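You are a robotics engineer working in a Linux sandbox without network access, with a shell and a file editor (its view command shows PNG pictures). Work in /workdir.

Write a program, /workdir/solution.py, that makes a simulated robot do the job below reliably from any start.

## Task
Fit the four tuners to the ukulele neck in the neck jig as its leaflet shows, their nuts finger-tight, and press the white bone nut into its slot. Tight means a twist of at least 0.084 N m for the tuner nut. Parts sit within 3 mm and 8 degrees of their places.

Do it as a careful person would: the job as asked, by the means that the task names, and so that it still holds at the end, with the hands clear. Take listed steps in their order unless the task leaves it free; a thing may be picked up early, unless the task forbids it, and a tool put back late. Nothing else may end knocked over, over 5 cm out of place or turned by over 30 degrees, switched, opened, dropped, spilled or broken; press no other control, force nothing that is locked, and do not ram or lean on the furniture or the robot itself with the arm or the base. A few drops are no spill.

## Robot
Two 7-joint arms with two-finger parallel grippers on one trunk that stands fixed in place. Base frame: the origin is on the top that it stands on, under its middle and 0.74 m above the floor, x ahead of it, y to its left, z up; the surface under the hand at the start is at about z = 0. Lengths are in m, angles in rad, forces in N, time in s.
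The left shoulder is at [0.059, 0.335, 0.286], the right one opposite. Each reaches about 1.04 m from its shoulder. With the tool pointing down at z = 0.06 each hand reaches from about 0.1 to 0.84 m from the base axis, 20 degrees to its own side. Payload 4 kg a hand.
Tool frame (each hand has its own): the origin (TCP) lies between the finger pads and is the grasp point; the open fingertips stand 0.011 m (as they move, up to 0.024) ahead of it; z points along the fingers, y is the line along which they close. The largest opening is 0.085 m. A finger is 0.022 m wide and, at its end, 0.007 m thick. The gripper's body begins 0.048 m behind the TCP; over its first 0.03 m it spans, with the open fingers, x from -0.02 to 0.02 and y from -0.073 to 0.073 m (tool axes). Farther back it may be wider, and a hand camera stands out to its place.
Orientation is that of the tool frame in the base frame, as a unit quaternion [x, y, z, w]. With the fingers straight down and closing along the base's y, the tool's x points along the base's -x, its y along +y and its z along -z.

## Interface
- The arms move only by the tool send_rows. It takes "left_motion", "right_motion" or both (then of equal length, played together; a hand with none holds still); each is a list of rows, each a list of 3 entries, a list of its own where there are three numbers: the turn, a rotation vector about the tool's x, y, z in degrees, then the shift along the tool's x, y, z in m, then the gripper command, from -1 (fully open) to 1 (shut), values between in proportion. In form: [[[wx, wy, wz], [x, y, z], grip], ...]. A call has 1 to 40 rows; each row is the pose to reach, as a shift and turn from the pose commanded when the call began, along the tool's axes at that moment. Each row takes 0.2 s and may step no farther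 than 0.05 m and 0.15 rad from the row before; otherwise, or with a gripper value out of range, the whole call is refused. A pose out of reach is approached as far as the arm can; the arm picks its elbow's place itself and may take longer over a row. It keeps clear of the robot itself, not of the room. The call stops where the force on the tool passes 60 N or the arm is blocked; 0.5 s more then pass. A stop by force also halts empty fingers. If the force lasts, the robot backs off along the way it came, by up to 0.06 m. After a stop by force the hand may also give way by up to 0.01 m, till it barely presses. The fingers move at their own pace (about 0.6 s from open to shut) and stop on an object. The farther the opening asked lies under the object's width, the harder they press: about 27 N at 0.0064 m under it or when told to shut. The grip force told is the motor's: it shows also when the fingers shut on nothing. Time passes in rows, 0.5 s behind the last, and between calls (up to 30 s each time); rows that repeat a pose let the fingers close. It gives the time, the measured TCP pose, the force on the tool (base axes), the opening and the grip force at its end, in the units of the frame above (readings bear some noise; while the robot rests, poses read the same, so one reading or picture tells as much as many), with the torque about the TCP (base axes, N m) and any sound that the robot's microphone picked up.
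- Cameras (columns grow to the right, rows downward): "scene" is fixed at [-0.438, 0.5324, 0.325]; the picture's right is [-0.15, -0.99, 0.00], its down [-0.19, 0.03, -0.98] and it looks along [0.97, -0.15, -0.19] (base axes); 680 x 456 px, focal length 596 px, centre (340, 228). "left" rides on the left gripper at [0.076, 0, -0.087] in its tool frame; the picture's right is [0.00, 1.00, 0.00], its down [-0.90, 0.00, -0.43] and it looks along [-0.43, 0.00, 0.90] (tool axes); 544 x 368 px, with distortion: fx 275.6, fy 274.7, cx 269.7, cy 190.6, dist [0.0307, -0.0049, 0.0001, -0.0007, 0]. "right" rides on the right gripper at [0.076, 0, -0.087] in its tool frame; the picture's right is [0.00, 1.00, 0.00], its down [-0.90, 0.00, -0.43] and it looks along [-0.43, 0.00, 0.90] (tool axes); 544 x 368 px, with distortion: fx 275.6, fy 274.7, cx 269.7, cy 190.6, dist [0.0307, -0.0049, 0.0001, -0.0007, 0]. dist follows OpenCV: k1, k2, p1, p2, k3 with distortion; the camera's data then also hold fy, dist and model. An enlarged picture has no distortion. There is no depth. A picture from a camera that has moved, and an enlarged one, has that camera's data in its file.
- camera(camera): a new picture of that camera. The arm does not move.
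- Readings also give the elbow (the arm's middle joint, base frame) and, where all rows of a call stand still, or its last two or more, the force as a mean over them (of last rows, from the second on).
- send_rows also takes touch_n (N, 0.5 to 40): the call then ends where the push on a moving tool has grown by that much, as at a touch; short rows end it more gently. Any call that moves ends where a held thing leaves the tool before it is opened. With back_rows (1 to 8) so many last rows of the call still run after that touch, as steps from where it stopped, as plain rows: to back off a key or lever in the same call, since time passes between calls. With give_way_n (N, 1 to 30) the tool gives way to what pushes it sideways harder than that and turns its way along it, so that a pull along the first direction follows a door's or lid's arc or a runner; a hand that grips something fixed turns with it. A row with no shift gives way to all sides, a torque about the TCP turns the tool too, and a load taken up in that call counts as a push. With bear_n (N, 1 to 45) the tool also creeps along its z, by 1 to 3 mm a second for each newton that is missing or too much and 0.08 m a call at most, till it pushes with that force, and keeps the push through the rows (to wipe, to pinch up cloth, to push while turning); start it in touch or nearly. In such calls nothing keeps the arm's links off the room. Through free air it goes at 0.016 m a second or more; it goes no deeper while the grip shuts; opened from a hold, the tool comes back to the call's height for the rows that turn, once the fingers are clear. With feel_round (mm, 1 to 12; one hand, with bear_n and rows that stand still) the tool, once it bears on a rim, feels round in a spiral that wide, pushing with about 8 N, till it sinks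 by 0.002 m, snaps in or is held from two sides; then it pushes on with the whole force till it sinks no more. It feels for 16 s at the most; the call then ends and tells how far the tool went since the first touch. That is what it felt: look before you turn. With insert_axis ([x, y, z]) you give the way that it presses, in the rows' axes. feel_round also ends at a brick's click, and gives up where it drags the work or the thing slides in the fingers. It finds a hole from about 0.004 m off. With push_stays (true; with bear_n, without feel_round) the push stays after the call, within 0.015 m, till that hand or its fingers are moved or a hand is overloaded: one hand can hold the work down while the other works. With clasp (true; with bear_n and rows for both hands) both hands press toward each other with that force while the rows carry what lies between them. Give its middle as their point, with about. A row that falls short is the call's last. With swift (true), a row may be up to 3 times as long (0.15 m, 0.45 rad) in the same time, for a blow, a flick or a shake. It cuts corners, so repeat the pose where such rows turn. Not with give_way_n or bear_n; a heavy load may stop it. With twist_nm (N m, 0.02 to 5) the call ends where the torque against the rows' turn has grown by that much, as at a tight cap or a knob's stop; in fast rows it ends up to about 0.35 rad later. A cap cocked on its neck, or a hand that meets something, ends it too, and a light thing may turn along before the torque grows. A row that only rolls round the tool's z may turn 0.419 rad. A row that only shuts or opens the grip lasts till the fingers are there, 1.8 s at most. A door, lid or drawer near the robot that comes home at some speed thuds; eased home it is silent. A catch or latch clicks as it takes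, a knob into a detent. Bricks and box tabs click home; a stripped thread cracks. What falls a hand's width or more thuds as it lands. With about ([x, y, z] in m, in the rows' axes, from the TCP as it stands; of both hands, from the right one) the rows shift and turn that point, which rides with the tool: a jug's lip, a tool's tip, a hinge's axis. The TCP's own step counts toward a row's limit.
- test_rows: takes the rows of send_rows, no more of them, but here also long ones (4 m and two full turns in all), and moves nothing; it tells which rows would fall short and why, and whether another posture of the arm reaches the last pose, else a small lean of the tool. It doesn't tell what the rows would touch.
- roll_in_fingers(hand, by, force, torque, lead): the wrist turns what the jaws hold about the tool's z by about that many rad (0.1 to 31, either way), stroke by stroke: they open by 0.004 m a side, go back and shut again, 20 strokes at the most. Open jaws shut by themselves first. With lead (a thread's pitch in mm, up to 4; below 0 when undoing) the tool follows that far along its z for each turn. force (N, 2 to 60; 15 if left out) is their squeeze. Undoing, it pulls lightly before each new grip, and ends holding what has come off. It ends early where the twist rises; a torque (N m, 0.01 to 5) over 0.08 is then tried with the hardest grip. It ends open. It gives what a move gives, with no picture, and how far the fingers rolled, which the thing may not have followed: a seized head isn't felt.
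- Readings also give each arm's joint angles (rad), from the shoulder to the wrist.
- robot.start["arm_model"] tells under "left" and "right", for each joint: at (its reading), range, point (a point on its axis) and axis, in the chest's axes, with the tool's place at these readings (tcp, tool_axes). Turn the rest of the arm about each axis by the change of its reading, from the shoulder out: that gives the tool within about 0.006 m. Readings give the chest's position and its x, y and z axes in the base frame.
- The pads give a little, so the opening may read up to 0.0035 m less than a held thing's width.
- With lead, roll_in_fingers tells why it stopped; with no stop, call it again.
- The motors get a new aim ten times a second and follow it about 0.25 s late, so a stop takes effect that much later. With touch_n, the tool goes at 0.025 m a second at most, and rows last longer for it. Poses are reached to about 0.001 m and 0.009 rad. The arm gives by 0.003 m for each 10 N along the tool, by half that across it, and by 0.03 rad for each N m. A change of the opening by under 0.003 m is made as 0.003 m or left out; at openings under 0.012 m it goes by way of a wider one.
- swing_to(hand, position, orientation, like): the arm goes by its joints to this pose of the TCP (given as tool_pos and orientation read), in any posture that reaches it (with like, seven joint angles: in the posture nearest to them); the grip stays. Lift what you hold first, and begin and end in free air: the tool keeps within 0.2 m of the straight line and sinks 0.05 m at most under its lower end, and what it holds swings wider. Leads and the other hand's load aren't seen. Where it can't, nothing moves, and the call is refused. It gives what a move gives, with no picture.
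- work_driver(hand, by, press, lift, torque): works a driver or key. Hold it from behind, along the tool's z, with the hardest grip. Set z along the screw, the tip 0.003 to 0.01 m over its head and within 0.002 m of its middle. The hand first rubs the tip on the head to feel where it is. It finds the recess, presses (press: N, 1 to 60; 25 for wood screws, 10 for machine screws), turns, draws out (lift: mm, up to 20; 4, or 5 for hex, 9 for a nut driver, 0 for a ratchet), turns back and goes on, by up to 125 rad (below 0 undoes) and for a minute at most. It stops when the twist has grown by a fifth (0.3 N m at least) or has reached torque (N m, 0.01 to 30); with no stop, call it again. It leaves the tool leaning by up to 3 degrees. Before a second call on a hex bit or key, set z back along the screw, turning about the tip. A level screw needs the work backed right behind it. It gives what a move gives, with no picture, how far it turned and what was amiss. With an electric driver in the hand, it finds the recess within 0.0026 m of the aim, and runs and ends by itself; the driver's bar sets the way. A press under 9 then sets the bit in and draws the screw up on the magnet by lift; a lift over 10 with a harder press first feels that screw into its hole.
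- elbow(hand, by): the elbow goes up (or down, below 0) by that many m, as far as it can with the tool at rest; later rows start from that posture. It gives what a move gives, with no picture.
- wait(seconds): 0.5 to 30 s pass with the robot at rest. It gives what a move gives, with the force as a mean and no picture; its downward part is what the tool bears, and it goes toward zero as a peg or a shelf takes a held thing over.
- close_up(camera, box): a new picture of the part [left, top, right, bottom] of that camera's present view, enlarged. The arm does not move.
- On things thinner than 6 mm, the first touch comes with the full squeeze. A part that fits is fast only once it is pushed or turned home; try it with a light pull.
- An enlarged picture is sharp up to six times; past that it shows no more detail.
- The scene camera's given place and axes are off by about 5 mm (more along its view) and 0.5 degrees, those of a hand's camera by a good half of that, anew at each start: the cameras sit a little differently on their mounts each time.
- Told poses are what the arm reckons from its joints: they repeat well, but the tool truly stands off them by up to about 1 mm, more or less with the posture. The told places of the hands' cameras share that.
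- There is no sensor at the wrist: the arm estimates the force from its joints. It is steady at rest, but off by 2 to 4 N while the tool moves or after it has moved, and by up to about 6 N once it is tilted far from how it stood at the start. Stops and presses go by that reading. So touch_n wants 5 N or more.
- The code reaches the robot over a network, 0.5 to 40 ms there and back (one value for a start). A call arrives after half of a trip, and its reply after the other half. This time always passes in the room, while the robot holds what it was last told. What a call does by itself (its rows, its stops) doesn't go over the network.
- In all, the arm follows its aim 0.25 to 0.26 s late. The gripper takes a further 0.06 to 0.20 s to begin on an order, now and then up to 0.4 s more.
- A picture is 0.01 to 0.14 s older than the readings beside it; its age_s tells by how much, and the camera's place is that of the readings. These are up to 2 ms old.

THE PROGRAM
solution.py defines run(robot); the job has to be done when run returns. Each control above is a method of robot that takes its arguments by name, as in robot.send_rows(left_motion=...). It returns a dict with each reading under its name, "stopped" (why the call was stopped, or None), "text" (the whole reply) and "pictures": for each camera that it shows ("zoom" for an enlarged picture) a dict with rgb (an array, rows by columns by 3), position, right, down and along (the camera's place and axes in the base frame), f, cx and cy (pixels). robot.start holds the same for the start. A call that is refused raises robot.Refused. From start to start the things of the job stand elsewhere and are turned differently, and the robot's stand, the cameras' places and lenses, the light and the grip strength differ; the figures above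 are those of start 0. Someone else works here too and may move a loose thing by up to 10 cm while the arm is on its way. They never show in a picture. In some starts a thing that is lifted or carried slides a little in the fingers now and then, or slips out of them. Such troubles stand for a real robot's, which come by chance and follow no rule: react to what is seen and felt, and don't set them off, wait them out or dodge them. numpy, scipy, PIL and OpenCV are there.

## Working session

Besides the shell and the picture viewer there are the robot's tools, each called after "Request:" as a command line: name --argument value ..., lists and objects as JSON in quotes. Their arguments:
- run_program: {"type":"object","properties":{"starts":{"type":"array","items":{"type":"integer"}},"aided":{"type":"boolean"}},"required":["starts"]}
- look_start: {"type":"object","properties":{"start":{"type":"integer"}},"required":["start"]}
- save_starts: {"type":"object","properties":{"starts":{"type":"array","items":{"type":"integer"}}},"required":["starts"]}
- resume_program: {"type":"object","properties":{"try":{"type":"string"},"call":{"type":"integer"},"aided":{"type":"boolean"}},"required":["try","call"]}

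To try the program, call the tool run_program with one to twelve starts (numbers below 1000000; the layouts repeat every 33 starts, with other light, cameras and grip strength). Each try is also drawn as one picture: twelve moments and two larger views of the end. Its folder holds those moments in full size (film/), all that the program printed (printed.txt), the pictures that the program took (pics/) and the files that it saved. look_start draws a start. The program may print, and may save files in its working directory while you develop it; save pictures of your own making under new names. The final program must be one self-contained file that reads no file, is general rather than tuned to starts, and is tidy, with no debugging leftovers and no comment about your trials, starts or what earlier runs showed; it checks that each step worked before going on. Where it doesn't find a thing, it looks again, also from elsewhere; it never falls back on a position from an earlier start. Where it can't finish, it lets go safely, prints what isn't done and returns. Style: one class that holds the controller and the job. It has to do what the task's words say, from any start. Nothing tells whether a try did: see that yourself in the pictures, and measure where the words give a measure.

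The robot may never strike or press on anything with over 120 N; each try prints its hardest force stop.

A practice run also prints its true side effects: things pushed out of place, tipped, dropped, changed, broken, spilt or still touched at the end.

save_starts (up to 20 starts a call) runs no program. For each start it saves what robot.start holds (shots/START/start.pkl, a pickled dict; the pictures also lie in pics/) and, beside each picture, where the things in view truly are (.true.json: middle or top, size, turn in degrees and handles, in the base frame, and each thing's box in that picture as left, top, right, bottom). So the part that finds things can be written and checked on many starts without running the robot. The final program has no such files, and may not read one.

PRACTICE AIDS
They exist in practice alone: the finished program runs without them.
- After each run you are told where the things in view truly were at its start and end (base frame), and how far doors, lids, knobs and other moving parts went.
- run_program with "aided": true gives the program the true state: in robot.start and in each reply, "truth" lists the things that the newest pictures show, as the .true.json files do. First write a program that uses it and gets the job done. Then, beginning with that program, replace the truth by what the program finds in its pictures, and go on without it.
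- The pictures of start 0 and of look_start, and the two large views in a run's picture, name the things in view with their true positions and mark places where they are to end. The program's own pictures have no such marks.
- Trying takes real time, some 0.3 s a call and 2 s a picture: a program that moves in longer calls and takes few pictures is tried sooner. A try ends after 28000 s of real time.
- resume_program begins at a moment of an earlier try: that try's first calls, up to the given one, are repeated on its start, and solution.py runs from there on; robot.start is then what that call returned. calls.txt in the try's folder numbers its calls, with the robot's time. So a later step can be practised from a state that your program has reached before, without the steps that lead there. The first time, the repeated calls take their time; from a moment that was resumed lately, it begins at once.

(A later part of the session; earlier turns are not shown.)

Request:
run_program --starts '[53,66,36,41,44,45,46,51,54,59,60,63]' --aided true

```text
start 53: the program ran to its end; ended at 4093 s after 1475 calls; force stops 2, the hardest at 60 N; side effects: none; picture: runs/034_start53/film.png
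truly, at the start (base frame, m): ukulele neck middle [0.774, 0.43, 0.011], turned -135.0 degrees; ukulele tuner middle [0.302, 0.454, 0.021], turned 169.0 degrees; brass tuner washer middle [0.573, 0.29, 0.015], turned -135.0 degrees; ukulele tuner middle [0.409, 0.554, 0.021], turned 169.0 degrees; brass tuner washer middle [0.545, 0.262, 0.015], turned -135.0 degrees; ukulele tuner middle [0.613, 0.243, 0.021], turned 83.0 degrees; brass tuner washer middle [0.516, 0.233, 0.015], turned -135.0 degrees; ukulele tuner middle [0.427, 0.3, 0.021], turned -179.0 degrees; brass tuner washer middle [0.475, 0.199, 0.007], turned -131.0 degrees; tuner nut middle [0.462, 0.342, 0.003], turned 3.0 degrees; tuner nut middle [0.543, 0.191, 0.003], turned -79.0 degrees; tuner nut middle [0.487, 0.608, 0.003], turned -78.0 degrees; tuner nut middle [0.346, 0.288, 0.003], turned -37.0 degrees; white bone nut middle [0.554, 0.362, 0.005], turned -131.0 degrees; maple spacer middle [0.327, 0.098, 0.016], turned -135.0 degrees; cream slug coil middle [0.343, 0.025, 0.006], turned -135.0 degrees
truly, at the end (base frame, m): ukulele neck middle [0.694, 0.523, 0.034], turned -136.0 degrees; ukulele tuner middle [0.602, 0.478, 0.033], turned 45.0 degrees; brass tuner washer middle [0.573, 0.29, 0.015], turned -135.0 degrees; ukulele tuner middle [0.613, 0.399, 0.033], turned -135.0 degrees; brass tuner washer middle [0.545, 0.262, 0.015], turned -135.0 degrees; ukulele tuner middle [0.647, 0.433, 0.033], turned -135.0 degrees; brass tuner washer middle [0.516, 0.233, 0.015], turned -135.0 degrees; ukulele tuner middle [0.454, 0.414, 0.021], turned 56.0 degrees; brass tuner washer middle [0.475, 0.199, 0.007], turned -131.0 degrees; tuner nut middle [0.465, 0.35, 0.003], turned 4.0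 degrees; tuner nut middle [0.543, 0.191, 0.003], turned -79.0 degrees; tuner nut middle [0.487, 0.608, 0.003], turned -78.0 degrees; tuner nut middle [0.346, 0.288, 0.003], turned -37.0 degrees; white bone nut middle [0.554, 0.362, 0.005], turned -131.0 degrees; pickup leaflet middle [0.409, -0.197, 0.133], turned -135.0 degrees
Not done: tuner, tuner, tuner, tuner, neck, washer, washer, washer, washer, nut, nut, nut, nut, bone nut.

start 66: the program ran to its end; ended at 2383 s after 600 calls; force stops 0; side effects: none; picture: runs/034_start66/film.png
truly, at the start (base frame, m): ukulele neck middle [0.828, 0.492, 0.011], turned -130.0 degrees; ukulele tuner middle [0.408, 0.496, 0.021], turned -157.0 degrees; brass tuner washer middle [0.573, 0.29, 0.015], turned -135.0 degrees; ukulele tuner middle [0.539, 0.58, 0.021], turned -62.0 degrees; brass tuner washer middle [0.553, 0.258, 0.013], turned -125.0 degrees; ukulele tuner middle [0.336, 0.366, 0.021], turned 160.0 degrees; brass tuner washer middle [0.522, 0.228, 0.015], turned -132.0 degrees; ukulele tuner middle [0.528, 0.325, 0.021], turned 117.0 degrees; brass tuner washer middle [0.488, 0.205, 0.015], turned -135.0 degrees; tuner nut middle [0.442, 0.296, 0.003], turned -120.0 degrees; tuner nut middle [0.282, 0.336, 0.003], turned 85.0 degrees; tuner nut middle [0.646, 0.339, 0.003], turned -153.0 degrees; tuner nut middle [0.47, 0.335, 0.003], turned 112.0 degrees; white bone nut middle [0.456, 0.535, 0.005], turned -44.0 degrees; maple spacer middle [0.327, 0.098, 0.016], turned -135.0 degrees; bar magnet middle [0.297, 0.127, 0.016], turned -135.0 degrees
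truly, at the end (base frame, m): ukulele neck middle [0.695, 0.524, 0.034], turned -135.0 degrees; ukulele tuner middle [0.614, 0.398, 0.033], turned -135.0 degrees; brass tuner washer middle [0.573, 0.29, 0.015], turned -135.0 degrees; ukulele tuner middle [0.647, 0.432, 0.033], turned -135.0 degrees; brass tuner washer middle [0.553, 0.258, 0.013], turned -125.0 degrees; ukulele tuner middle [0.603, 0.477, 0.033], turned 45.0 degrees; brass tuner washer middle [0.522, 0.228, 0.015], turned -132.0 degrees; ukulele tuner middle [0.569, 0.444, 0.033], turned 45.0 degrees; brass tuner washer middle [0.488, 0.205, 0.015], turned -135.0 degrees; tuner nut middle [0.442, 0.296, 0.003], turned -120.0 degrees; tuner nut middle [0.282, 0.336, 0.003], turned 85.0 degrees; tuner nut middle [0.646, 0.339, 0.003], turned -153.0 degrees; tuner nut middle [0.47, 0.335, 0.003], turned 112.0 degrees; white bone nut middle [0.456, 0.535, 0.005], turned -44.0 degrees; pickup leaflet middle [0.409, -0.197, 0.133], turned -135.0 degrees
Stopped: no tuner could be picked up.
Not done: tuner, tuner, neck, washer, washer, washer, washer, nut, nut, nut, nut, bone nut.

start 36: the program ran to its end; ended at 1338 s after 315 calls; force stops 1, the hardest at 70 N; side effects: none; picture: runs/034_start36/film.png
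truly, at the start (base frame, m): ukulele neck middle [0.734, 0.398, 0.011], turned -134.0 degrees; ukulele tuner middle [0.59, 0.139, 0.021], turned -126.0 degrees; brass tuner washer middle [0.538, 0.256, 0.015], turned -136.0 degrees; ukulele tuner middle [0.341, 0.151, 0.021], turned -122.0 degrees; brass tuner washer middle [0.513, 0.225, 0.015], turned -138.0 degrees; ukulele tuner middle [0.469, 0.279, 0.021], turned -90.0 degrees; brass tuner washer middle [0.481, 0.198, 0.015], turned -135.0 degrees; ukulele tuner middle [0.583, 0.224, 0.021], turned 165.0 degrees; brass tuner washer middle [0.448, 0.175, 0.015], turned -132.0 degrees; tuner nut middle [0.427, 0.558, 0.003], turned 13.0 degrees; tuner nut middle [0.438, 0.475, 0.003], turned -98.0 degrees; tuner nut middle [0.297, 0.343, 0.003], turned 72.0 degrees; tuner nut middle [0.395, 0.085, 0.003], turned -61.0 degrees; white bone nut middle [0.479, 0.118, 0.005], turned 13.0 degrees; maple spacer middle [0.291, 0.062, 0.016], turned -135.0 degrees; cream slug coil middle [0.307, -0.011, 0.006], turned -135.0 degrees
truly, at the end (base frame, m): ukulele neck middle [0.728, 0.406, 0.011], turned -137.0 degrees; ukulele tuner middle [0.618, 0.319, 0.066], turned 44.0 degrees; brass tuner washer middle [0.538, 0.256, 0.015], turned -136.0 degrees; ukulele tuner middle [0.593, 0.359, 0.074], turned -134.0 degrees; brass tuner washer middle [0.513, 0.225, 0.015], turned -138.0 degrees; ukulele tuner middle [0.606, 0.404, 0.04], turned -135.0 degrees; brass tuner washer middle [0.481, 0.198, 0.015], turned -135.0 degrees; ukulele tuner middle [0.578, 0.364, 0.033], turned -135.0 degrees; brass tuner washer middle [0.448, 0.175, 0.015], turned -132.0 degrees; tuner nut middle [0.427, 0.558, 0.003], turned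 13.0 degrees; tuner nut middle [0.438, 0.475, 0.003], turned -98.0 degrees; tuner nut middle [0.297, 0.343, 0.003], turned 72.0 degrees; tuner nut middle [0.395, 0.085, 0.003], turned -61.0 degrees; white bone nut middle [0.479, 0.118, 0.005], turned 13.0 degrees; pickup leaflet middle [0.374, -0.233, 0.133], turned -135.0 degrees
Stopped: no tuner was found.
Not done: tuner, tuner, tuner, tuner, neck, washer, washer, washer, washer, nut, nut, nut, nut, bone nut.

start 41: the program ran to its end; ended at 1512 s after 565 calls; force stops 0; side effects: none; picture: runs/034_start41/film.png
truly, at the start (base frame, m): ukulele neck middle [0.828, 0.493, 0.011], turned -128.0 degrees; ukulele tuner middle [0.471, 0.411, 0.021], turned -109.0 degrees; brass tuner washer middle [0.576, 0.288, 0.015], turned -132.0 degrees; ukulele tuner middle [0.59, 0.097, 0.021], turned -52.0 degrees; brass tuner washer middle [0.541, 0.265, 0.015], turned -140.0 degrees; ukulele tuner middle [0.414, 0.241, 0.021], turned -139.0 degrees; brass tuner washer middle [0.518, 0.234, 0.015], turned -134.0 degrees; ukulele tuner middle [0.426, 0.518, 0.021], turned -169.0 degrees; brass tuner washer middle [0.488, 0.205, 0.015], turned -135.0 degrees; tuner nut middle [0.466, 0.276, 0.003], turned -46.0 degrees; tuner nut middle [0.681, 0.297, 0.003], turned 34.0 degrees; tuner nut middle [0.587, 0.225, 0.003], turned -113.0 degrees; tuner nut middle [0.409, 0.373, 0.003], turned 105.0 degrees; white bone nut middle [0.498, 0.136, 0.005], turned -98.0 degrees; maple spacer middle [0.327, 0.098, 0.016], turned -135.0 degrees; cream slug coil middle [0.343, 0.025, 0.006], turned -135.0 degrees
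truly, at the end (base frame, m): ukulele neck middle [0.695, 0.525, 0.034], turned -135.0 degrees; ukulele tuner middle [0.569, 0.444, 0.033], turned 45.0 degrees; brass tuner washer middle [0.576, 0.288, 0.015], turned -132.0 degrees; ukulele tuner middle [0.648, 0.433, 0.033], turned -135.0 degrees; brass tuner washer middle [0.541, 0.265, 0.015], turned -140.0 degrees; ukulele tuner middle [0.603, 0.478, 0.033], turned 45.0 degrees; brass tuner washer middle [0.518, 0.234, 0.015], turned -134.0 degrees; ukulele tuner middle [0.614, 0.399, 0.033], turned -135.0 degrees; brass tuner washer middle [0.488, 0.205, 0.015], turned -135.0 degrees; tuner nut middle [0.466, 0.276, 0.003], turned -46.0 degrees; tuner nut middle [0.681, 0.297, 0.003], turned 34.0 degrees; tuner nut middle [0.587, 0.225, 0.003], turned -113.0 degrees; tuner nut middle [0.409, 0.373, 0.003], turned 105.0 degrees; white bone nut middle [0.498, 0.136, 0.005], turned -98.0 degrees; pickup leaflet middle [0.409, -0.197, 0.133], turned -135.0 degrees
Not done: washer, washer, washer, washer, nut, nut, nut, nut, bone nut.

start 44: the program ran to its end; ended at 552 s after 280 calls; force stops 0; side effects: none; picture: runs/034_start44/film.png
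truly, at the start (base frame, m): ukulele neck middle [0.453, 0.292, 0.011], turned -88.0 degrees; ukulele tuner middle [0.187, -0.183, 0.021], turned -107.0 degrees; brass tuner washer middle [0.406, -0.042, 0.015], turned -89.0 degrees; ukulele tuner middle [0.124, -0.208, 0.021], turned 148.0 degrees; brass tuner washer middle [0.4, -0.08, 0.015], turned -90.0 degrees; ukulele tuner middle [0.314, -0.134, 0.021], turned -134.0 degrees; brass tuner washer middle [0.4, -0.12, 0.015], turned -90.0 degrees; ukulele tuner middle [0.47, -0.012, 0.021], turned 105.0 degrees; brass tuner washer middle [0.4, -0.16, 0.015], turned -90.0 degrees; tuner nut middle [0.269, -0.198, 0.003], turned 130.0 degrees; tuner nut middle [0.38, -0.227, 0.003], turned 6.0 degrees; tuner nut middle [0.181, 0.056, 0.003], turned 74.0 degrees; tuner nut middle [0.482, 0.061, 0.003], turned 134.0 degrees; white bone nut middle [0.191, 0.209, 0.005], turned -22.0 degrees; tuner leaflet middle [0.618, 0.052, 0.133], turned -92.0 degrees; maple spacer middle [0.362, -0.35, 0.016], turned -90.0 degrees
truly, at the end (base frame, m): ukulele neck middle [0.32, 0.212, 0.034], turned -90.0 degrees; ukulele tuner middle [0.288, 0.114, 0.033], turned 90.0 degrees; brass tuner washer middle [0.406, -0.042, 0.015], turned -89.0 degrees; ukulele tuner middle [0.352, 0.066, 0.033], turned -92.0 degrees; brass tuner washer middle [0.4, -0.08, 0.015], turned -90.0 degrees; ukulele tuner middle [0.288, 0.066, 0.033], turned 90.0 degrees; brass tuner washer middle [0.4, -0.12, 0.015], turned -90.0 degrees; ukulele tuner middle [0.352, 0.114, 0.033], turned -89.0 degrees; brass tuner washer middle [0.4, -0.16, 0.015], turned -90.0 degrees; tuner nut middle [0.269, -0.198, 0.003], turned 130.0 degrees; tuner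 nut middle [0.38, -0.227, 0.003], turned 6.0 degrees; tuner nut middle [0.181, 0.056, 0.003], turned 74.0 degrees; tuner nut middle [0.482, 0.061, 0.003], turned 134.0 degrees; white bone nut middle [0.191, 0.209, 0.005], turned -22.0 degrees
Not done: washer, washer, washer, washer, nut, nut, nut, nut, bone nut.

start 45: the program ran to its end; ended at 1305 s after 352 calls; force stops 0; side effects: none; picture: runs/034_start45/film.png
truly, at the start (base frame, m): ukulele neck middle [0.395, 0.2, 0.011], turned -80.0 degrees; ukulele tuner middle [0.264, -0.141, 0.021], turned 33.0 degrees; brass tuner washer middle [0.35, -0.09, 0.015], turned -90.0 degrees; ukulele tuner middle [0.061, -0.138, 0.021], turned 85.0 degrees; brass tuner washer middle [0.355, -0.132, 0.015], turned -91.0 degrees; ukulele tuner middle [0.283, -0.291, 0.021], turned -51.0 degrees; brass tuner washer middle [0.35, -0.17, 0.015], turned -90.0 degrees; ukulele tuner middle [0.24, -0.218, 0.021], turned -158.0 degrees; brass tuner washer middle [0.357, -0.221, 0.007], turned -89.0 degrees; tuner nut middle [0.402, -0.058, 0.003], turned -68.0 degrees; tuner nut middle [0.04, -0.177, 0.003], turned -173.0 degrees; tuner nut middle [0.508, -0.219, 0.003], turned -21.0 degrees; tuner nut middle [0.111, -0.173, 0.003], turned 99.0 degrees; white bone nut middle [0.136, 0.02, 0.005], turned -18.0 degrees; tuner leaflet middle [0.579, 0.06, 0.133], turned -90.0 degrees; maple spacer middle [0.312, -0.4, 0.016], turned -90.0 degrees
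truly, at the end (base frame, m): ukulele neck middle [0.271, 0.161, 0.034], turned -91.0 degrees; ukulele tuner middle [0.238, 0.064, 0.033], turned 90.0 degrees; brass tuner washer middle [0.35, -0.09, 0.015], turned -90.0 degrees; ukulele tuner middle [0.302, 0.016, 0.033], turned -90.0 degrees; brass tuner washer middle [0.355, -0.132, 0.015], turned -91.0 degrees; ukulele tuner middle [0.302, 0.064, 0.033], turned -90.0 degrees; brass tuner washer middle [0.35, -0.17, 0.015], turned -90.0 degrees; ukulele tuner middle [0.238, 0.016, 0.033], turned 90.0 degrees; brass tuner washer middle [0.357, -0.221, 0.007], turned -89.0 degrees; tuner nut middle [0.402, -0.058, 0.003], turned -68.0 degrees; tuner nut middle [0.04, -0.177, 0.003], turned -173.0 degrees; tuner nut middle [0.508, -0.219, 0.003], turned -21.0 degrees; tuner nut middle [0.111, -0.173, 0.003], turned 99.0 degrees; white bone nut middle [0.136, 0.02, 0.005], turned -18.0 degrees
Stopped: no tuner was found.
Not done: tuner, tuner, tuner, tuner, neck, washer, washer, washer, washer, nut, nut, nut, nut, bone nut.

start 46: the program ran to its end; ended at 1586 s after 397 calls; force stops 0; side effects: none; picture: runs/034_start46/film.png
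truly, at the start (base frame, m): ukulele neck middle [0.737, 0.394, 0.011], turned -136.0 degrees; ukulele tuner middle [0.57, 0.556, 0.021], turned 18.0 degrees; brass tuner washer middle [0.539, 0.251, 0.015], turned -133.0 degrees; ukulele tuner middle [0.345, 0.181, 0.021], turned 32.0 degrees; brass tuner washer middle [0.509, 0.226, 0.015], turned -135.0 degrees; ukulele tuner middle [0.443, 0.095, 0.021], turned -47.0 degrees; brass tuner washer middle [0.481, 0.198, 0.015], turned -135.0 degrees; ukulele tuner middle [0.289, 0.484, 0.021], turned 53.0 degrees; brass tuner washer middle [0.453, 0.17, 0.015], turned -135.0 degrees; tuner nut middle [0.462, 0.266, 0.003], turned 98.0 degrees; tuner nut middle [0.643, 0.585, 0.003], turned 66.0 degrees; tuner nut middle [0.531, 0.29, 0.003], turned 158.0 degrees; tuner nut middle [0.328, 0.351, 0.003], turned -123.0 degrees; white bone nut middle [0.505, 0.322, 0.005], turned -17.0 degrees; maple spacer middle [0.291, 0.062, 0.016], turned -135.0 degrees; bar magnet middle [0.262, 0.092, 0.016], turned -135.0 degrees
truly, at the end (base frame, m): ukulele neck middle [0.658, 0.491, 0.034], turned -135.0 degrees; ukulele tuner middle [0.578, 0.363, 0.033], turned -136.0 degrees; brass tuner washer middle [0.539, 0.251, 0.015], turned -133.0 degrees; ukulele tuner middle [0.533, 0.408, 0.033], turned 45.0 degrees; brass tuner washer middle [0.509, 0.226, 0.015], turned -135.0 degrees; ukulele tuner middle [0.567, 0.443, 0.033], turned 45.0 degrees; brass tuner washer middle [0.481, 0.198, 0.015], turned -135.0 degrees; ukulele tuner middle [0.612, 0.397, 0.033], turned -135.0 degrees; brass tuner washer middle [0.453, 0.17, 0.015], turned -135.0 degrees; tuner nut middle [0.462, 0.266, 0.003], turned 98.0 degrees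; tuner nut middle [0.643, 0.585, 0.003], turned 66.0 degrees; tuner nut middle [0.531, 0.29, 0.003], turned 158.0 degrees; tuner nut middle [0.328, 0.351, 0.003], turned -123.0 degrees; white bone nut middle [0.505, 0.322, 0.005], turned -17.0 degrees; pickup leaflet middle [0.374, -0.233, 0.133], turned -135.0 degrees
Stopped: no tuner was found.
Not done: tuner, tuner, tuner, neck, washer, washer, washer, washer, nut, nut, nut, nut, bone nut.

start 51: the program ran to its end; ended at 1922 s after 485 calls; force stops 0; side effects: none; picture: runs/034_start51/film.png
truly, at the start (base frame, m): ukulele neck middle [0.435, 0.196, 0.011], turned -89.0 degrees; ukulele tuner middle [0.286, -0.284, 0.021], turned -76.0 degrees; brass tuner washer middle [0.4, -0.04, 0.015], turned -90.0 degrees; ukulele tuner middle [0.576, -0.191, 0.021], turned 130.0 degrees; brass tuner washer middle [0.4, -0.08, 0.015], turned -90.0 degrees; ukulele tuner middle [0.053, -0.13, 0.021], turned 13.0 degrees; brass tuner washer middle [0.394, -0.119, 0.015], turned -96.0 degrees; ukulele tuner middle [0.433, -0.218, 0.021], turned -133.0 degrees; brass tuner washer middle [0.4, -0.16, 0.015], turned -90.0 degrees; tuner nut middle [0.341, -0.117, 0.003], turned -123.0 degrees; tuner nut middle [0.291, -0.18, 0.003], turned 96.0 degrees; tuner nut middle [0.477, -0.057, 0.003], turned 96.0 degrees; tuner nut middle [0.219, 0.095, 0.003], turned 103.0 degrees; white bone nut middle [0.258, -0.028, 0.005], turned -154.0 degrees; tuner leaflet middle [0.609, 0.192, 0.133], turned -88.0 degrees; maple spacer middle [0.362, -0.35, 0.016], turned -90.0 degrees
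truly, at the end (base frame, m): ukulele neck middle [0.322, 0.211, 0.034], turned -90.0 degrees; ukulele tuner middle [0.352, 0.066, 0.033], turned -90.0 degrees; brass tuner washer middle [0.4, -0.04, 0.015], turned -90.0 degrees; ukulele tuner middle [0.288, 0.114, 0.033], turned 90.0 degrees; brass tuner washer middle [0.4, -0.08, 0.015], turned -90.0 degrees; ukulele tuner middle [0.352, 0.114, 0.033], turned -90.0 degrees; brass tuner washer middle [0.394, -0.119, 0.015], turned -96.0 degrees; ukulele tuner middle [0.288, 0.066, 0.033], turned 90.0 degrees; brass tuner washer middle [0.4, -0.16, 0.015], turned -90.0 degrees; tuner nut middle [0.341, -0.117, 0.003], turned -123.0 degrees; tuner nut middle [0.291, -0.18, 0.003], turned 96.0 degrees; tuner nut middle [0.477, -0.057, 0.003], turned 96.0 degrees; tuner nut middle [0.219, 0.095, 0.003], turned 103.0 degrees; white bone nut middle [0.258, -0.028, 0.005], turned -154.0 degrees; tuner leaflet middle [0.609, 0.192, 0.133], turned -88.0 degrees
Stopped: no tuner could be picked up.
Not done: tuner, tuner, neck, washer, washer, washer, washer, nut, nut, nut, nut, bone nut.

start 54: the program ran to its end; ended at 967 s after 297 calls; force stops 0; side effects: none; picture: runs/034_start54/film.png
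truly, at the start (base frame, m): ukulele neck middle [0.441, 0.122, 0.011], turned -89.0 degrees; ukulele tuner middle [0.285, -0.329, 0.021], turned -172.0 degrees; brass tuner washer middle [0.399, -0.128, 0.007], turned -85.0 degrees; ukulele tuner middle [0.258, -0.159, 0.021], turned 135.0 degrees; brass tuner washer middle [0.394, -0.18, 0.015], turned -92.0 degrees; ukulele tuner middle [0.328, -0.241, 0.021], turned -145.0 degrees; brass tuner washer middle [0.4, -0.22, 0.015], turned -90.0 degrees; brass tuner washer middle [0.396, -0.259, 0.015], turned -76.0 degrees; tuner nut middle [0.509, 0.028, 0.003], turned -118.0 degrees; tuner nut middle [0.341, -0.296, 0.003], turned -48.0 degrees; tuner nut middle [0.58, -0.244, 0.003], turned -78.0 degrees; tuner nut middle [0.175, -0.185, 0.003], turned 11.0 degrees; white bone nut middle [0.481, -0.293, 0.005], turned -66.0 degrees; tuner leaflet middle [0.629, 0.01, 0.133], turned -90.0 degrees; maple spacer middle [0.362, -0.45, 0.016], turned -90.0 degrees; cream slug coil middle [0.425, -0.49, 0.006], turned -90.0 degrees
truly, at the end (base frame, m): ukulele neck middle [0.32, 0.111, 0.034], turned -90.0 degrees; ukulele tuner middle [0.352, 0.014, 0.033], turned -90.0 degrees; brass tuner washer middle [0.399, -0.128, 0.007], turned -85.0 degrees; ukulele tuner middle [0.352, -0.034, 0.033], turned -91.0 degrees; brass tuner washer middle [0.394, -0.18, 0.015], turned -92.0 degrees; ukulele tuner middle [0.288, -0.034, 0.033], turned 90.0 degrees; brass tuner washer middle [0.4, -0.22, 0.015], turned -90.0 degrees; ukulele tuner middle [0.288, 0.014, 0.033], turned 89.0 degrees; brass tuner washer middle [0.396, -0.259, 0.015], turned -76.0 degrees; tuner nut middle [0.509, 0.028, 0.003], turned -118.0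 degrees; tuner nut middle [0.341, -0.296, 0.003], turned -48.0 degrees; tuner nut middle [0.58, -0.244, 0.003], turned -78.0 degrees; tuner nut middle [0.175, -0.185, 0.003], turned 11.0 degrees; white bone nut middle [0.481, -0.293, 0.005], turned -66.0 degrees; pickup base plate middle [0.341, -0.613, 0.024], turned -90.0 degrees
Stopped: no tuner was found.
Not done: tuner, tuner, neck, washer, washer, washer, washer, nut, nut, nut, nut, bone nut.

start 59: the program ran to its end; ended at 4062 s after 998 calls; force stops 0; side effects: none; picture: runs/034_start59/film.png
truly, at the start (base frame, m): ukulele neck middle [0.444, 0.18, 0.011], turned -86.0 degrees; ukulele tuner middle [0.14, -0.167, 0.021], turned -24.0 degrees; brass tuner washer middle [0.4, -0.14, 0.015], turned -90.0 degrees; ukulele tuner middle [0.199, -0.239, 0.021], turned -99.0 degrees; brass tuner washer middle [0.402, -0.18, 0.015], turned -85.0 degrees; ukulele tuner middle [0.233, -0.36, 0.021], turned -167.0 degrees; brass tuner washer middle [0.4, -0.22, 0.015], turned -90.0 degrees; ukulele tuner middle [0.276, -0.221, 0.021], turned 2.0 degrees; brass tuner washer middle [0.402, -0.259, 0.015], turned -79.0 degrees; tuner nut middle [0.494, -0.259, 0.003], turned 3.0 degrees; tuner nut middle [0.24, 0.048, 0.003], turned -10.0 degrees; tuner nut middle [0.176, -0.048, 0.003], turned 106.0 degrees; tuner nut middle [0.312, -0.2, 0.003], turned -29.0 degrees; white bone nut middle [0.296, -0.129, 0.005], turned 178.0 degrees; tuner leaflet middle [0.622, 0.016, 0.133], turned -88.0 degrees; pickup leaflet middle [0.629, -0.6, 0.133], turned -90.0 degrees
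truly, at the end (base frame, m): ukulele neck middle [0.32, 0.112, 0.034], turned -90.0 degrees; ukulele tuner middle [0.352, 0.014, 0.033], turned -90.0 degrees; brass tuner washer middle [0.4, -0.14, 0.015], turned -90.0 degrees; ukulele tuner middle [0.352, -0.034, 0.033], turned -90.0 degrees; brass tuner washer middle [0.402, -0.18, 0.015], turned -85.0 degrees; ukulele tuner middle [0.288, -0.034, 0.033], turned 90.0 degrees; brass tuner washer middle [0.4, -0.22, 0.015], turned -90.0 degrees; ukulele tuner middle [0.288, 0.014, 0.033], turned 90.0 degrees; brass tuner washer middle [0.402, -0.259, 0.015], turned -79.0 degrees; tuner nut middle [0.494, -0.259, 0.003], turned 3.0 degrees; tuner nut middle [0.24, 0.048, 0.003], turned -10.0 degrees; tuner nut middle [0.176, -0.048, 0.003], turned 106.0 degrees; tuner nut middle [0.312, -0.2, 0.003], turned -29.0 degrees; white bone nut middle [0.335, -0.114, 0.003], turned -141.0 degrees; pickup base plate middle [0.341, -0.613, 0.024], turned -90.0 degrees
Stopped: no tuner could be picked up.
Not done: tuner, tuner, tuner, neck, washer, washer, washer, washer, nut, nut, nut, nut, bone nut.

start 60: the program ran to its end; ended at 1640 s after 466 calls; force stops 0; side effects: none; picture: runs/034_start60/film.png
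truly, at the start (base frame, m): ukulele neck middle [0.45, 0.197, 0.011], turned -90.0 degrees; ukulele tuner middle [0.477, -0.227, 0.021], turned 133.0 degrees; brass tuner washer middle [0.4, -0.04, 0.015], turned -90.0 degrees; ukulele tuner middle [0.269, -0.17, 0.021], turned -20.0 degrees; brass tuner washer middle [0.389, -0.077, 0.012], turned -100.0 degrees; ukulele tuner middle [0.537, -0.127, 0.021], turned 82.0 degrees; brass tuner washer middle [0.4, -0.12, 0.015], turned -90.0 degrees; ukulele tuner middle [0.189, -0.051, 0.021], turned -24.0 degrees; brass tuner washer middle [0.411, -0.169, 0.011], turned -90.0 degrees; tuner nut middle [0.199, 0.116, 0.003], turned -54.0 degrees; tuner nut middle [0.292, -0.1, 0.003], turned 39.0 degrees; tuner nut middle [0.515, -0.177, 0.003], turned 90.0 degrees; tuner nut middle [0.455, -0.139, 0.003], turned -9.0 degrees; white bone nut middle [0.482, -0.078, 0.005], turned 10.0 degrees; tuner leaflet middle [0.615, 0.128, 0.133], turned -86.0 degrees; maple spacer middle [0.362, -0.35, 0.016], turned -90.0 degrees
truly, at the end (base frame, m): ukulele neck middle [0.321, 0.211, 0.034], turned -91.0 degrees; ukulele tuner middle [0.288, 0.114, 0.033], turned 90.0 degrees; brass tuner washer middle [0.4, -0.04, 0.015], turned -90.0 degrees; ukulele tuner middle [0.352, 0.066, 0.033], turned -90.0 degrees; brass tuner washer middle [0.389, -0.077, 0.012], turned -100.0 degrees; ukulele tuner middle [0.352, 0.114, 0.033], turned -90.0 degrees; brass tuner washer middle [0.4, -0.12, 0.015], turned -90.0 degrees; ukulele tuner middle [0.288, 0.066, 0.033], turned 90.0 degrees; brass tuner washer middle [0.411, -0.169, 0.011], turned -90.0 degrees; tuner nut middle [0.292, -0.1, 0.003], turned 39.0 degrees; tuner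 nut middle [0.515, -0.177, 0.003], turned 90.0 degrees; tuner nut middle [0.455, -0.139, 0.003], turned -9.0 degrees; white bone nut middle [0.488, -0.066, 0.005], turned 15.0 degrees
Stopped: no tuner was found.
Not done: tuner, tuner, neck, washer, washer, washer, washer, nut, nut, nut, nut, bone nut.

start 63: the program ran to its end; ended at 338 s after 156 calls; force stops 0; side effects: none; picture: runs/034_start63/film.png
truly, at the start (base frame, m): ukulele neck middle [0.44, 0.295, 0.011], turned -89.0 degrees; ukulele tuner middle [0.171, -0.078, 0.021], turned 70.0 degrees; brass tuner washer middle [0.403, -0.04, 0.015], turned -91.0 degrees; ukulele tuner middle [0.193, 0.032, 0.021], turned 120.0 degrees; brass tuner washer middle [0.403, -0.08, 0.015], turned -98.0 degrees; ukulele tuner middle [0.337, -0.03, 0.021], turned 26.0 degrees; brass tuner washer middle [0.4, -0.12, 0.015], turned -90.0 degrees; ukulele tuner middle [0.161, 0.206, 0.021], turned 60.0 degrees; brass tuner washer middle [0.389, -0.172, 0.007], turned -98.0 degrees; tuner nut middle [0.277, -0.217, 0.003], turned -23.0 degrees; tuner nut middle [0.246, -0.116, 0.003], turned -54.0 degrees; tuner nut middle [0.481, -0.146, 0.003], turned 84.0 degrees; tuner nut middle [0.474, -0.244, 0.003], turned -66.0 degrees; white bone nut middle [0.514, -0.207, 0.005], turned -163.0 degrees; maple spacer middle [0.362, -0.35, 0.016], turned -90.0 degrees; cream slug coil middle [0.425, -0.39, 0.006], turned -90.0 degrees
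truly, at the end (base frame, m): ukulele neck middle [0.32, 0.212, 0.034], turned -90.0 degrees; ukulele tuner middle [0.288, 0.066, 0.033], turned 91.0 degrees; brass tuner washer middle [0.403, -0.04, 0.015], turned -91.0 degrees; ukulele tuner middle [0.352, 0.066, 0.033], turned -90.0 degrees; brass tuner washer middle [0.403, -0.08, 0.015], turned -98.0 degrees; ukulele tuner middle [0.352, 0.114, 0.033], turned -90.0 degrees; brass tuner washer middle [0.4, -0.12, 0.015], turned -90.0 degrees; ukulele tuner middle [0.288, 0.115, 0.033], turned 90.0 degrees; brass tuner washer middle [0.389, -0.172, 0.007], turned -98.0 degrees; tuner nut middle [0.277, -0.217, 0.003], turned -23.0 degrees; tuner nut middle [0.246, -0.116, 0.003], turned -54.0 degrees; tuner nut middle [0.481, -0.146, 0.003], turned 84.0 degrees; tuner nut middle [0.474, -0.244, 0.003], turned -66.0 degrees; white bone nut middle [0.514, -0.207, 0.005], turned -163.0 degrees
Not done: washer, washer, washer, washer, nut, nut, nut, nut, bone nut.
```

```bash
cd /workdir; for s in 53 66 36 41 44 45 46 51 54 59 60 63; do python3 dev/dr.py runs/034_start$s | python3 -c "
import sys,re
for l in sys.stdin:
    l=re.sub(r'P#(\d+)\(z-?(\d+)( fallen)?\)',lambda m:'P'+m.group(1)+('z'+m.group(2) if m.group(2)!='0' else '')+('f' if m.group(3) else ''),l.rstrip()); l=l.replace('drop ','').replace('#','').replace('RIGHT','RT').replace('tuner ','')
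    print(l[:110] if l.startswith('neck') else l[:200])
"; done
```

```text
===== runs/034_start53
path -198 33 92: R44 |44t P47 G
path -120 122 92: R58 |58t P61 lost65 MISS P69 G |82t P85 P88 G |100t P104 G
lift -127 -150 83: P117 G
lift -127 -148 83: P130 G
lift -127 -152 67: P143 G RT(0) move P157 G
path 24 -21 92: R170 |174t P177NO R179 P182z12f G RT(2) move P194f P197f G RT(0) f P210 P213 G |225t P228NO R230 P233NO R235 LLP244NO R246 P249NO R251 P254z12 P257z12 G |269n P273 G
neck hover 92 0 88: R291 <unseated (-24, -20)> R295 <unseated (-24, 20)> R299 <unseated (24, -20)> R303 <unsea
===== runs/034_start66
path -117 53 92: R44 |44t P47 G |60t P64 G
path -24 20 92: R77 |79t P82z15 G RT(1) move
path -50 21 92: RT(2) move R93 P96z12 G
lift -49 40 62: P109z12 P112z12 G RT(1) move P124NO R126 P129NO R131 P135 G |151t P154 G
path 35 107 92: R165 |169t P172NO R174 P177 G |190t P193f MISS P199f G RT(1) move
path -200 118 92: RT(2) move R210 P213f G RT(2) f P226 P229 G |249n P252 G
neck hover 89 0 89: R270 <unseated (-24, -20)> R274 <unseated (24, 20)> R282 |282t LP288NO R290 P293NO R295 LL
===== runs/034_start36
path -24 -20 92: R47 |47t P50z15 G |62t P65 G
hover -24 20 56: |80t P83 G |95t P99NO R101 P104 G
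path -36 -53 92: R115 <unseated (-24, -20)> R119 <unseated (24, -20)> R125 |125t LLLLLLLLP152NO R154 LLLLLLLLLLP187z15 P190z15 G
path -24 -20 92: R206 |208t P211z15 P214z15 G RT(1) move
path -57 16 92: RT(3) move R225 P228NO R230 P233 G
hover -20 -25 82: R246 <unseated (-24, 20)> R250 |250t LLLLLLLLLLLLLLLLLLLLL
===== runs/034_start41
lift -122 87 87: P61 G |73t P76 G
path -35 24 92: R87 |91t P94NO R96 P99NO R101 P104NO R106 P109NO R111 LLLP123NO R125 LLLP137 G RT(2) move P149 P152 G |164t P167NO R169 LP175NO R177 P180NO R182 P185NO R187 P190NO R192 P195z12 P198z12
lift -24 19 60: P211z12 G <unseated (-24, 20)> R230 |234t P237NO R239 P242NO R244 P247NO R249 P252NO R254 P257NO R259 P262NO R264 LLLLLLP285NO R287 P290z12 G
lift 23 25 76: P303NO R305 P308NO R310 LLLLLLLLLLLLLLP355NO R357 P360z15f G RT(2) move P372NO R374 P377NO R379 P382NO R384 P387z15f G RT(2) move P399f P402f G RT(0) f
path -58 189 92: RT(0) f R413 P416f G RT(0) f P429 P432 G <unseated (24, 20)> R452 |454t P457NO R459 P462NO R464 P467z12 G
path -30 -26 92: R478 <unseated (-24, -20)> R482 |486t P489z15 G |501t P504f G RT(0) f P517 G |529n P532 G
neck lift 162 -122 72: P545 G
===== runs/034_start44
path -163 16 92: R65 |67t P70NO R72 P75 P78 G
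path -108 18 92: R89 |91t P94 G
path -225 122 92: R105 |107t P110 G |123t P126 G
lift -99 -162 69: P139 G
path -35 -89 92: R150 |154t P157NO R159 P162 G
path -37 -104 92: R173 |177t P180NO R182 P186 G |199t P202f G RT(0) f P215 G lost220 R223 |229t P232 G |244n P247 G lost252
neck lift 175 -134 55: P260 G
===== runs/034_start45
lift -339 -4 55: P52 G |65t P68 G |81t P84 G
path -46 -14 92: R95 |99t LLP108z15f P114z15f G RT(3) f RT(3) f P134 P137 G
path -123 -10 92: R148 |153t P156 G |169t P173 G |185n P188 G
neck hover 95 0 87: R206 <unseated (-24, -20)> R210 <unseated (-24, 20)> R214 <unseated (24, -20)> R218 <unsea
===== runs/034_start46
path 30 31 92: R44 |44t P47z15 G
path 5 6 92: R60 |60t P63z15 G
lift 32 6 73: P76z15 G |90t P93 G |105t P108 G
hover 24 -20 56: |123t P126 G
hover 24 20 56: |141n P144 G
neck hover 95 0 87: R162 <unseated (-24, 20)> R168 <unseated (24, -20)> R172 <unseated (24, 20)> R176 |176t LL
===== runs/034_start51
path -166 -45 93: R65 |67t P70NO R72 P75NO R77 P81 G |93t P96NO R98 P104 P107 G
lift -231 263 84: P120 G |132t P136 G |149n P152 G
neck hover 95 0 87: R170 <unseated (24, -20)> R179 ref <unseated (24, 20)> R187 |187t LP193NO R195 P198NO R200
===== runs/034_start54
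hover -24 -20 55: |50t P53 G |66t P69 G
path -160 12 92: R80 |84t P87NO R89 P92NO R94 P97 G
path -127 32 92: R108 |112t P115NO R117 P120 G
hover 24 -20 56: |135t P138 G |150n P153 G
neck hover 95 0 87: R171 <unseated (-24, -20)> R175 <unseated (24, 20)> R183 |183t LP189NO R191 P194NO R196 P1
===== runs/034_start59
lift -168 185 82: P48 G |61t P64NO R66 P69 G
path -153 35 92: R80 |82t P85NO R87 P90NO R92 P95 G |107t P110NO R112 P117f G RT(3) f P130 P134 G
path 24 -23 92: R147 |151t P154z15 G
path 25 -48 92: R167 |171t P174z15f G RT(4) f P187 P190 G |203t P206NO R208 P211 P214 G
path 24 20 92: R227 |233t P236z12 G RT(3) move P248NO R250 P253 P256 G
hover 24 20 56: |271n P274 G
neck hover 95 0 87: R292 <unseated (-24, 20)> R298 <unseated (24, -20)> R302 <unseated (24, 20)> R306 |306t LL
===== runs/034_start60
path -176 -109 92: R80 |85t P88NO R90 P93NO R95 P98NO R100 P103 MISS P109 G
path -13 -52 92: R120 |124t P127z12f G RT(3) f
path -211 24 92: RT(4) f R138 P141 G
lift -199 82 59: P154 G |172t P175NO R177 P181NO R183 P186NO R188 P191NO R193 P196NO R198 P201NO R203 P206NO R208 P211NO R213 P216NO R218 LLLLP233f P238f G
lift -197 -152 75: P253 P256 G RT(2) move P268 P271 G |283n P286 G
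neck hover 95 0 87: R304 <unseated (24, -20)> R312 <unseated (24, 20)> R316 |316t LLLP328NO R330 LLLLLLLLLLLLL
===== runs/034_start63
path 84 111 92: R95 |102t P106 G |119n P123 G
neck lift 177 -121 73: P136 G
```

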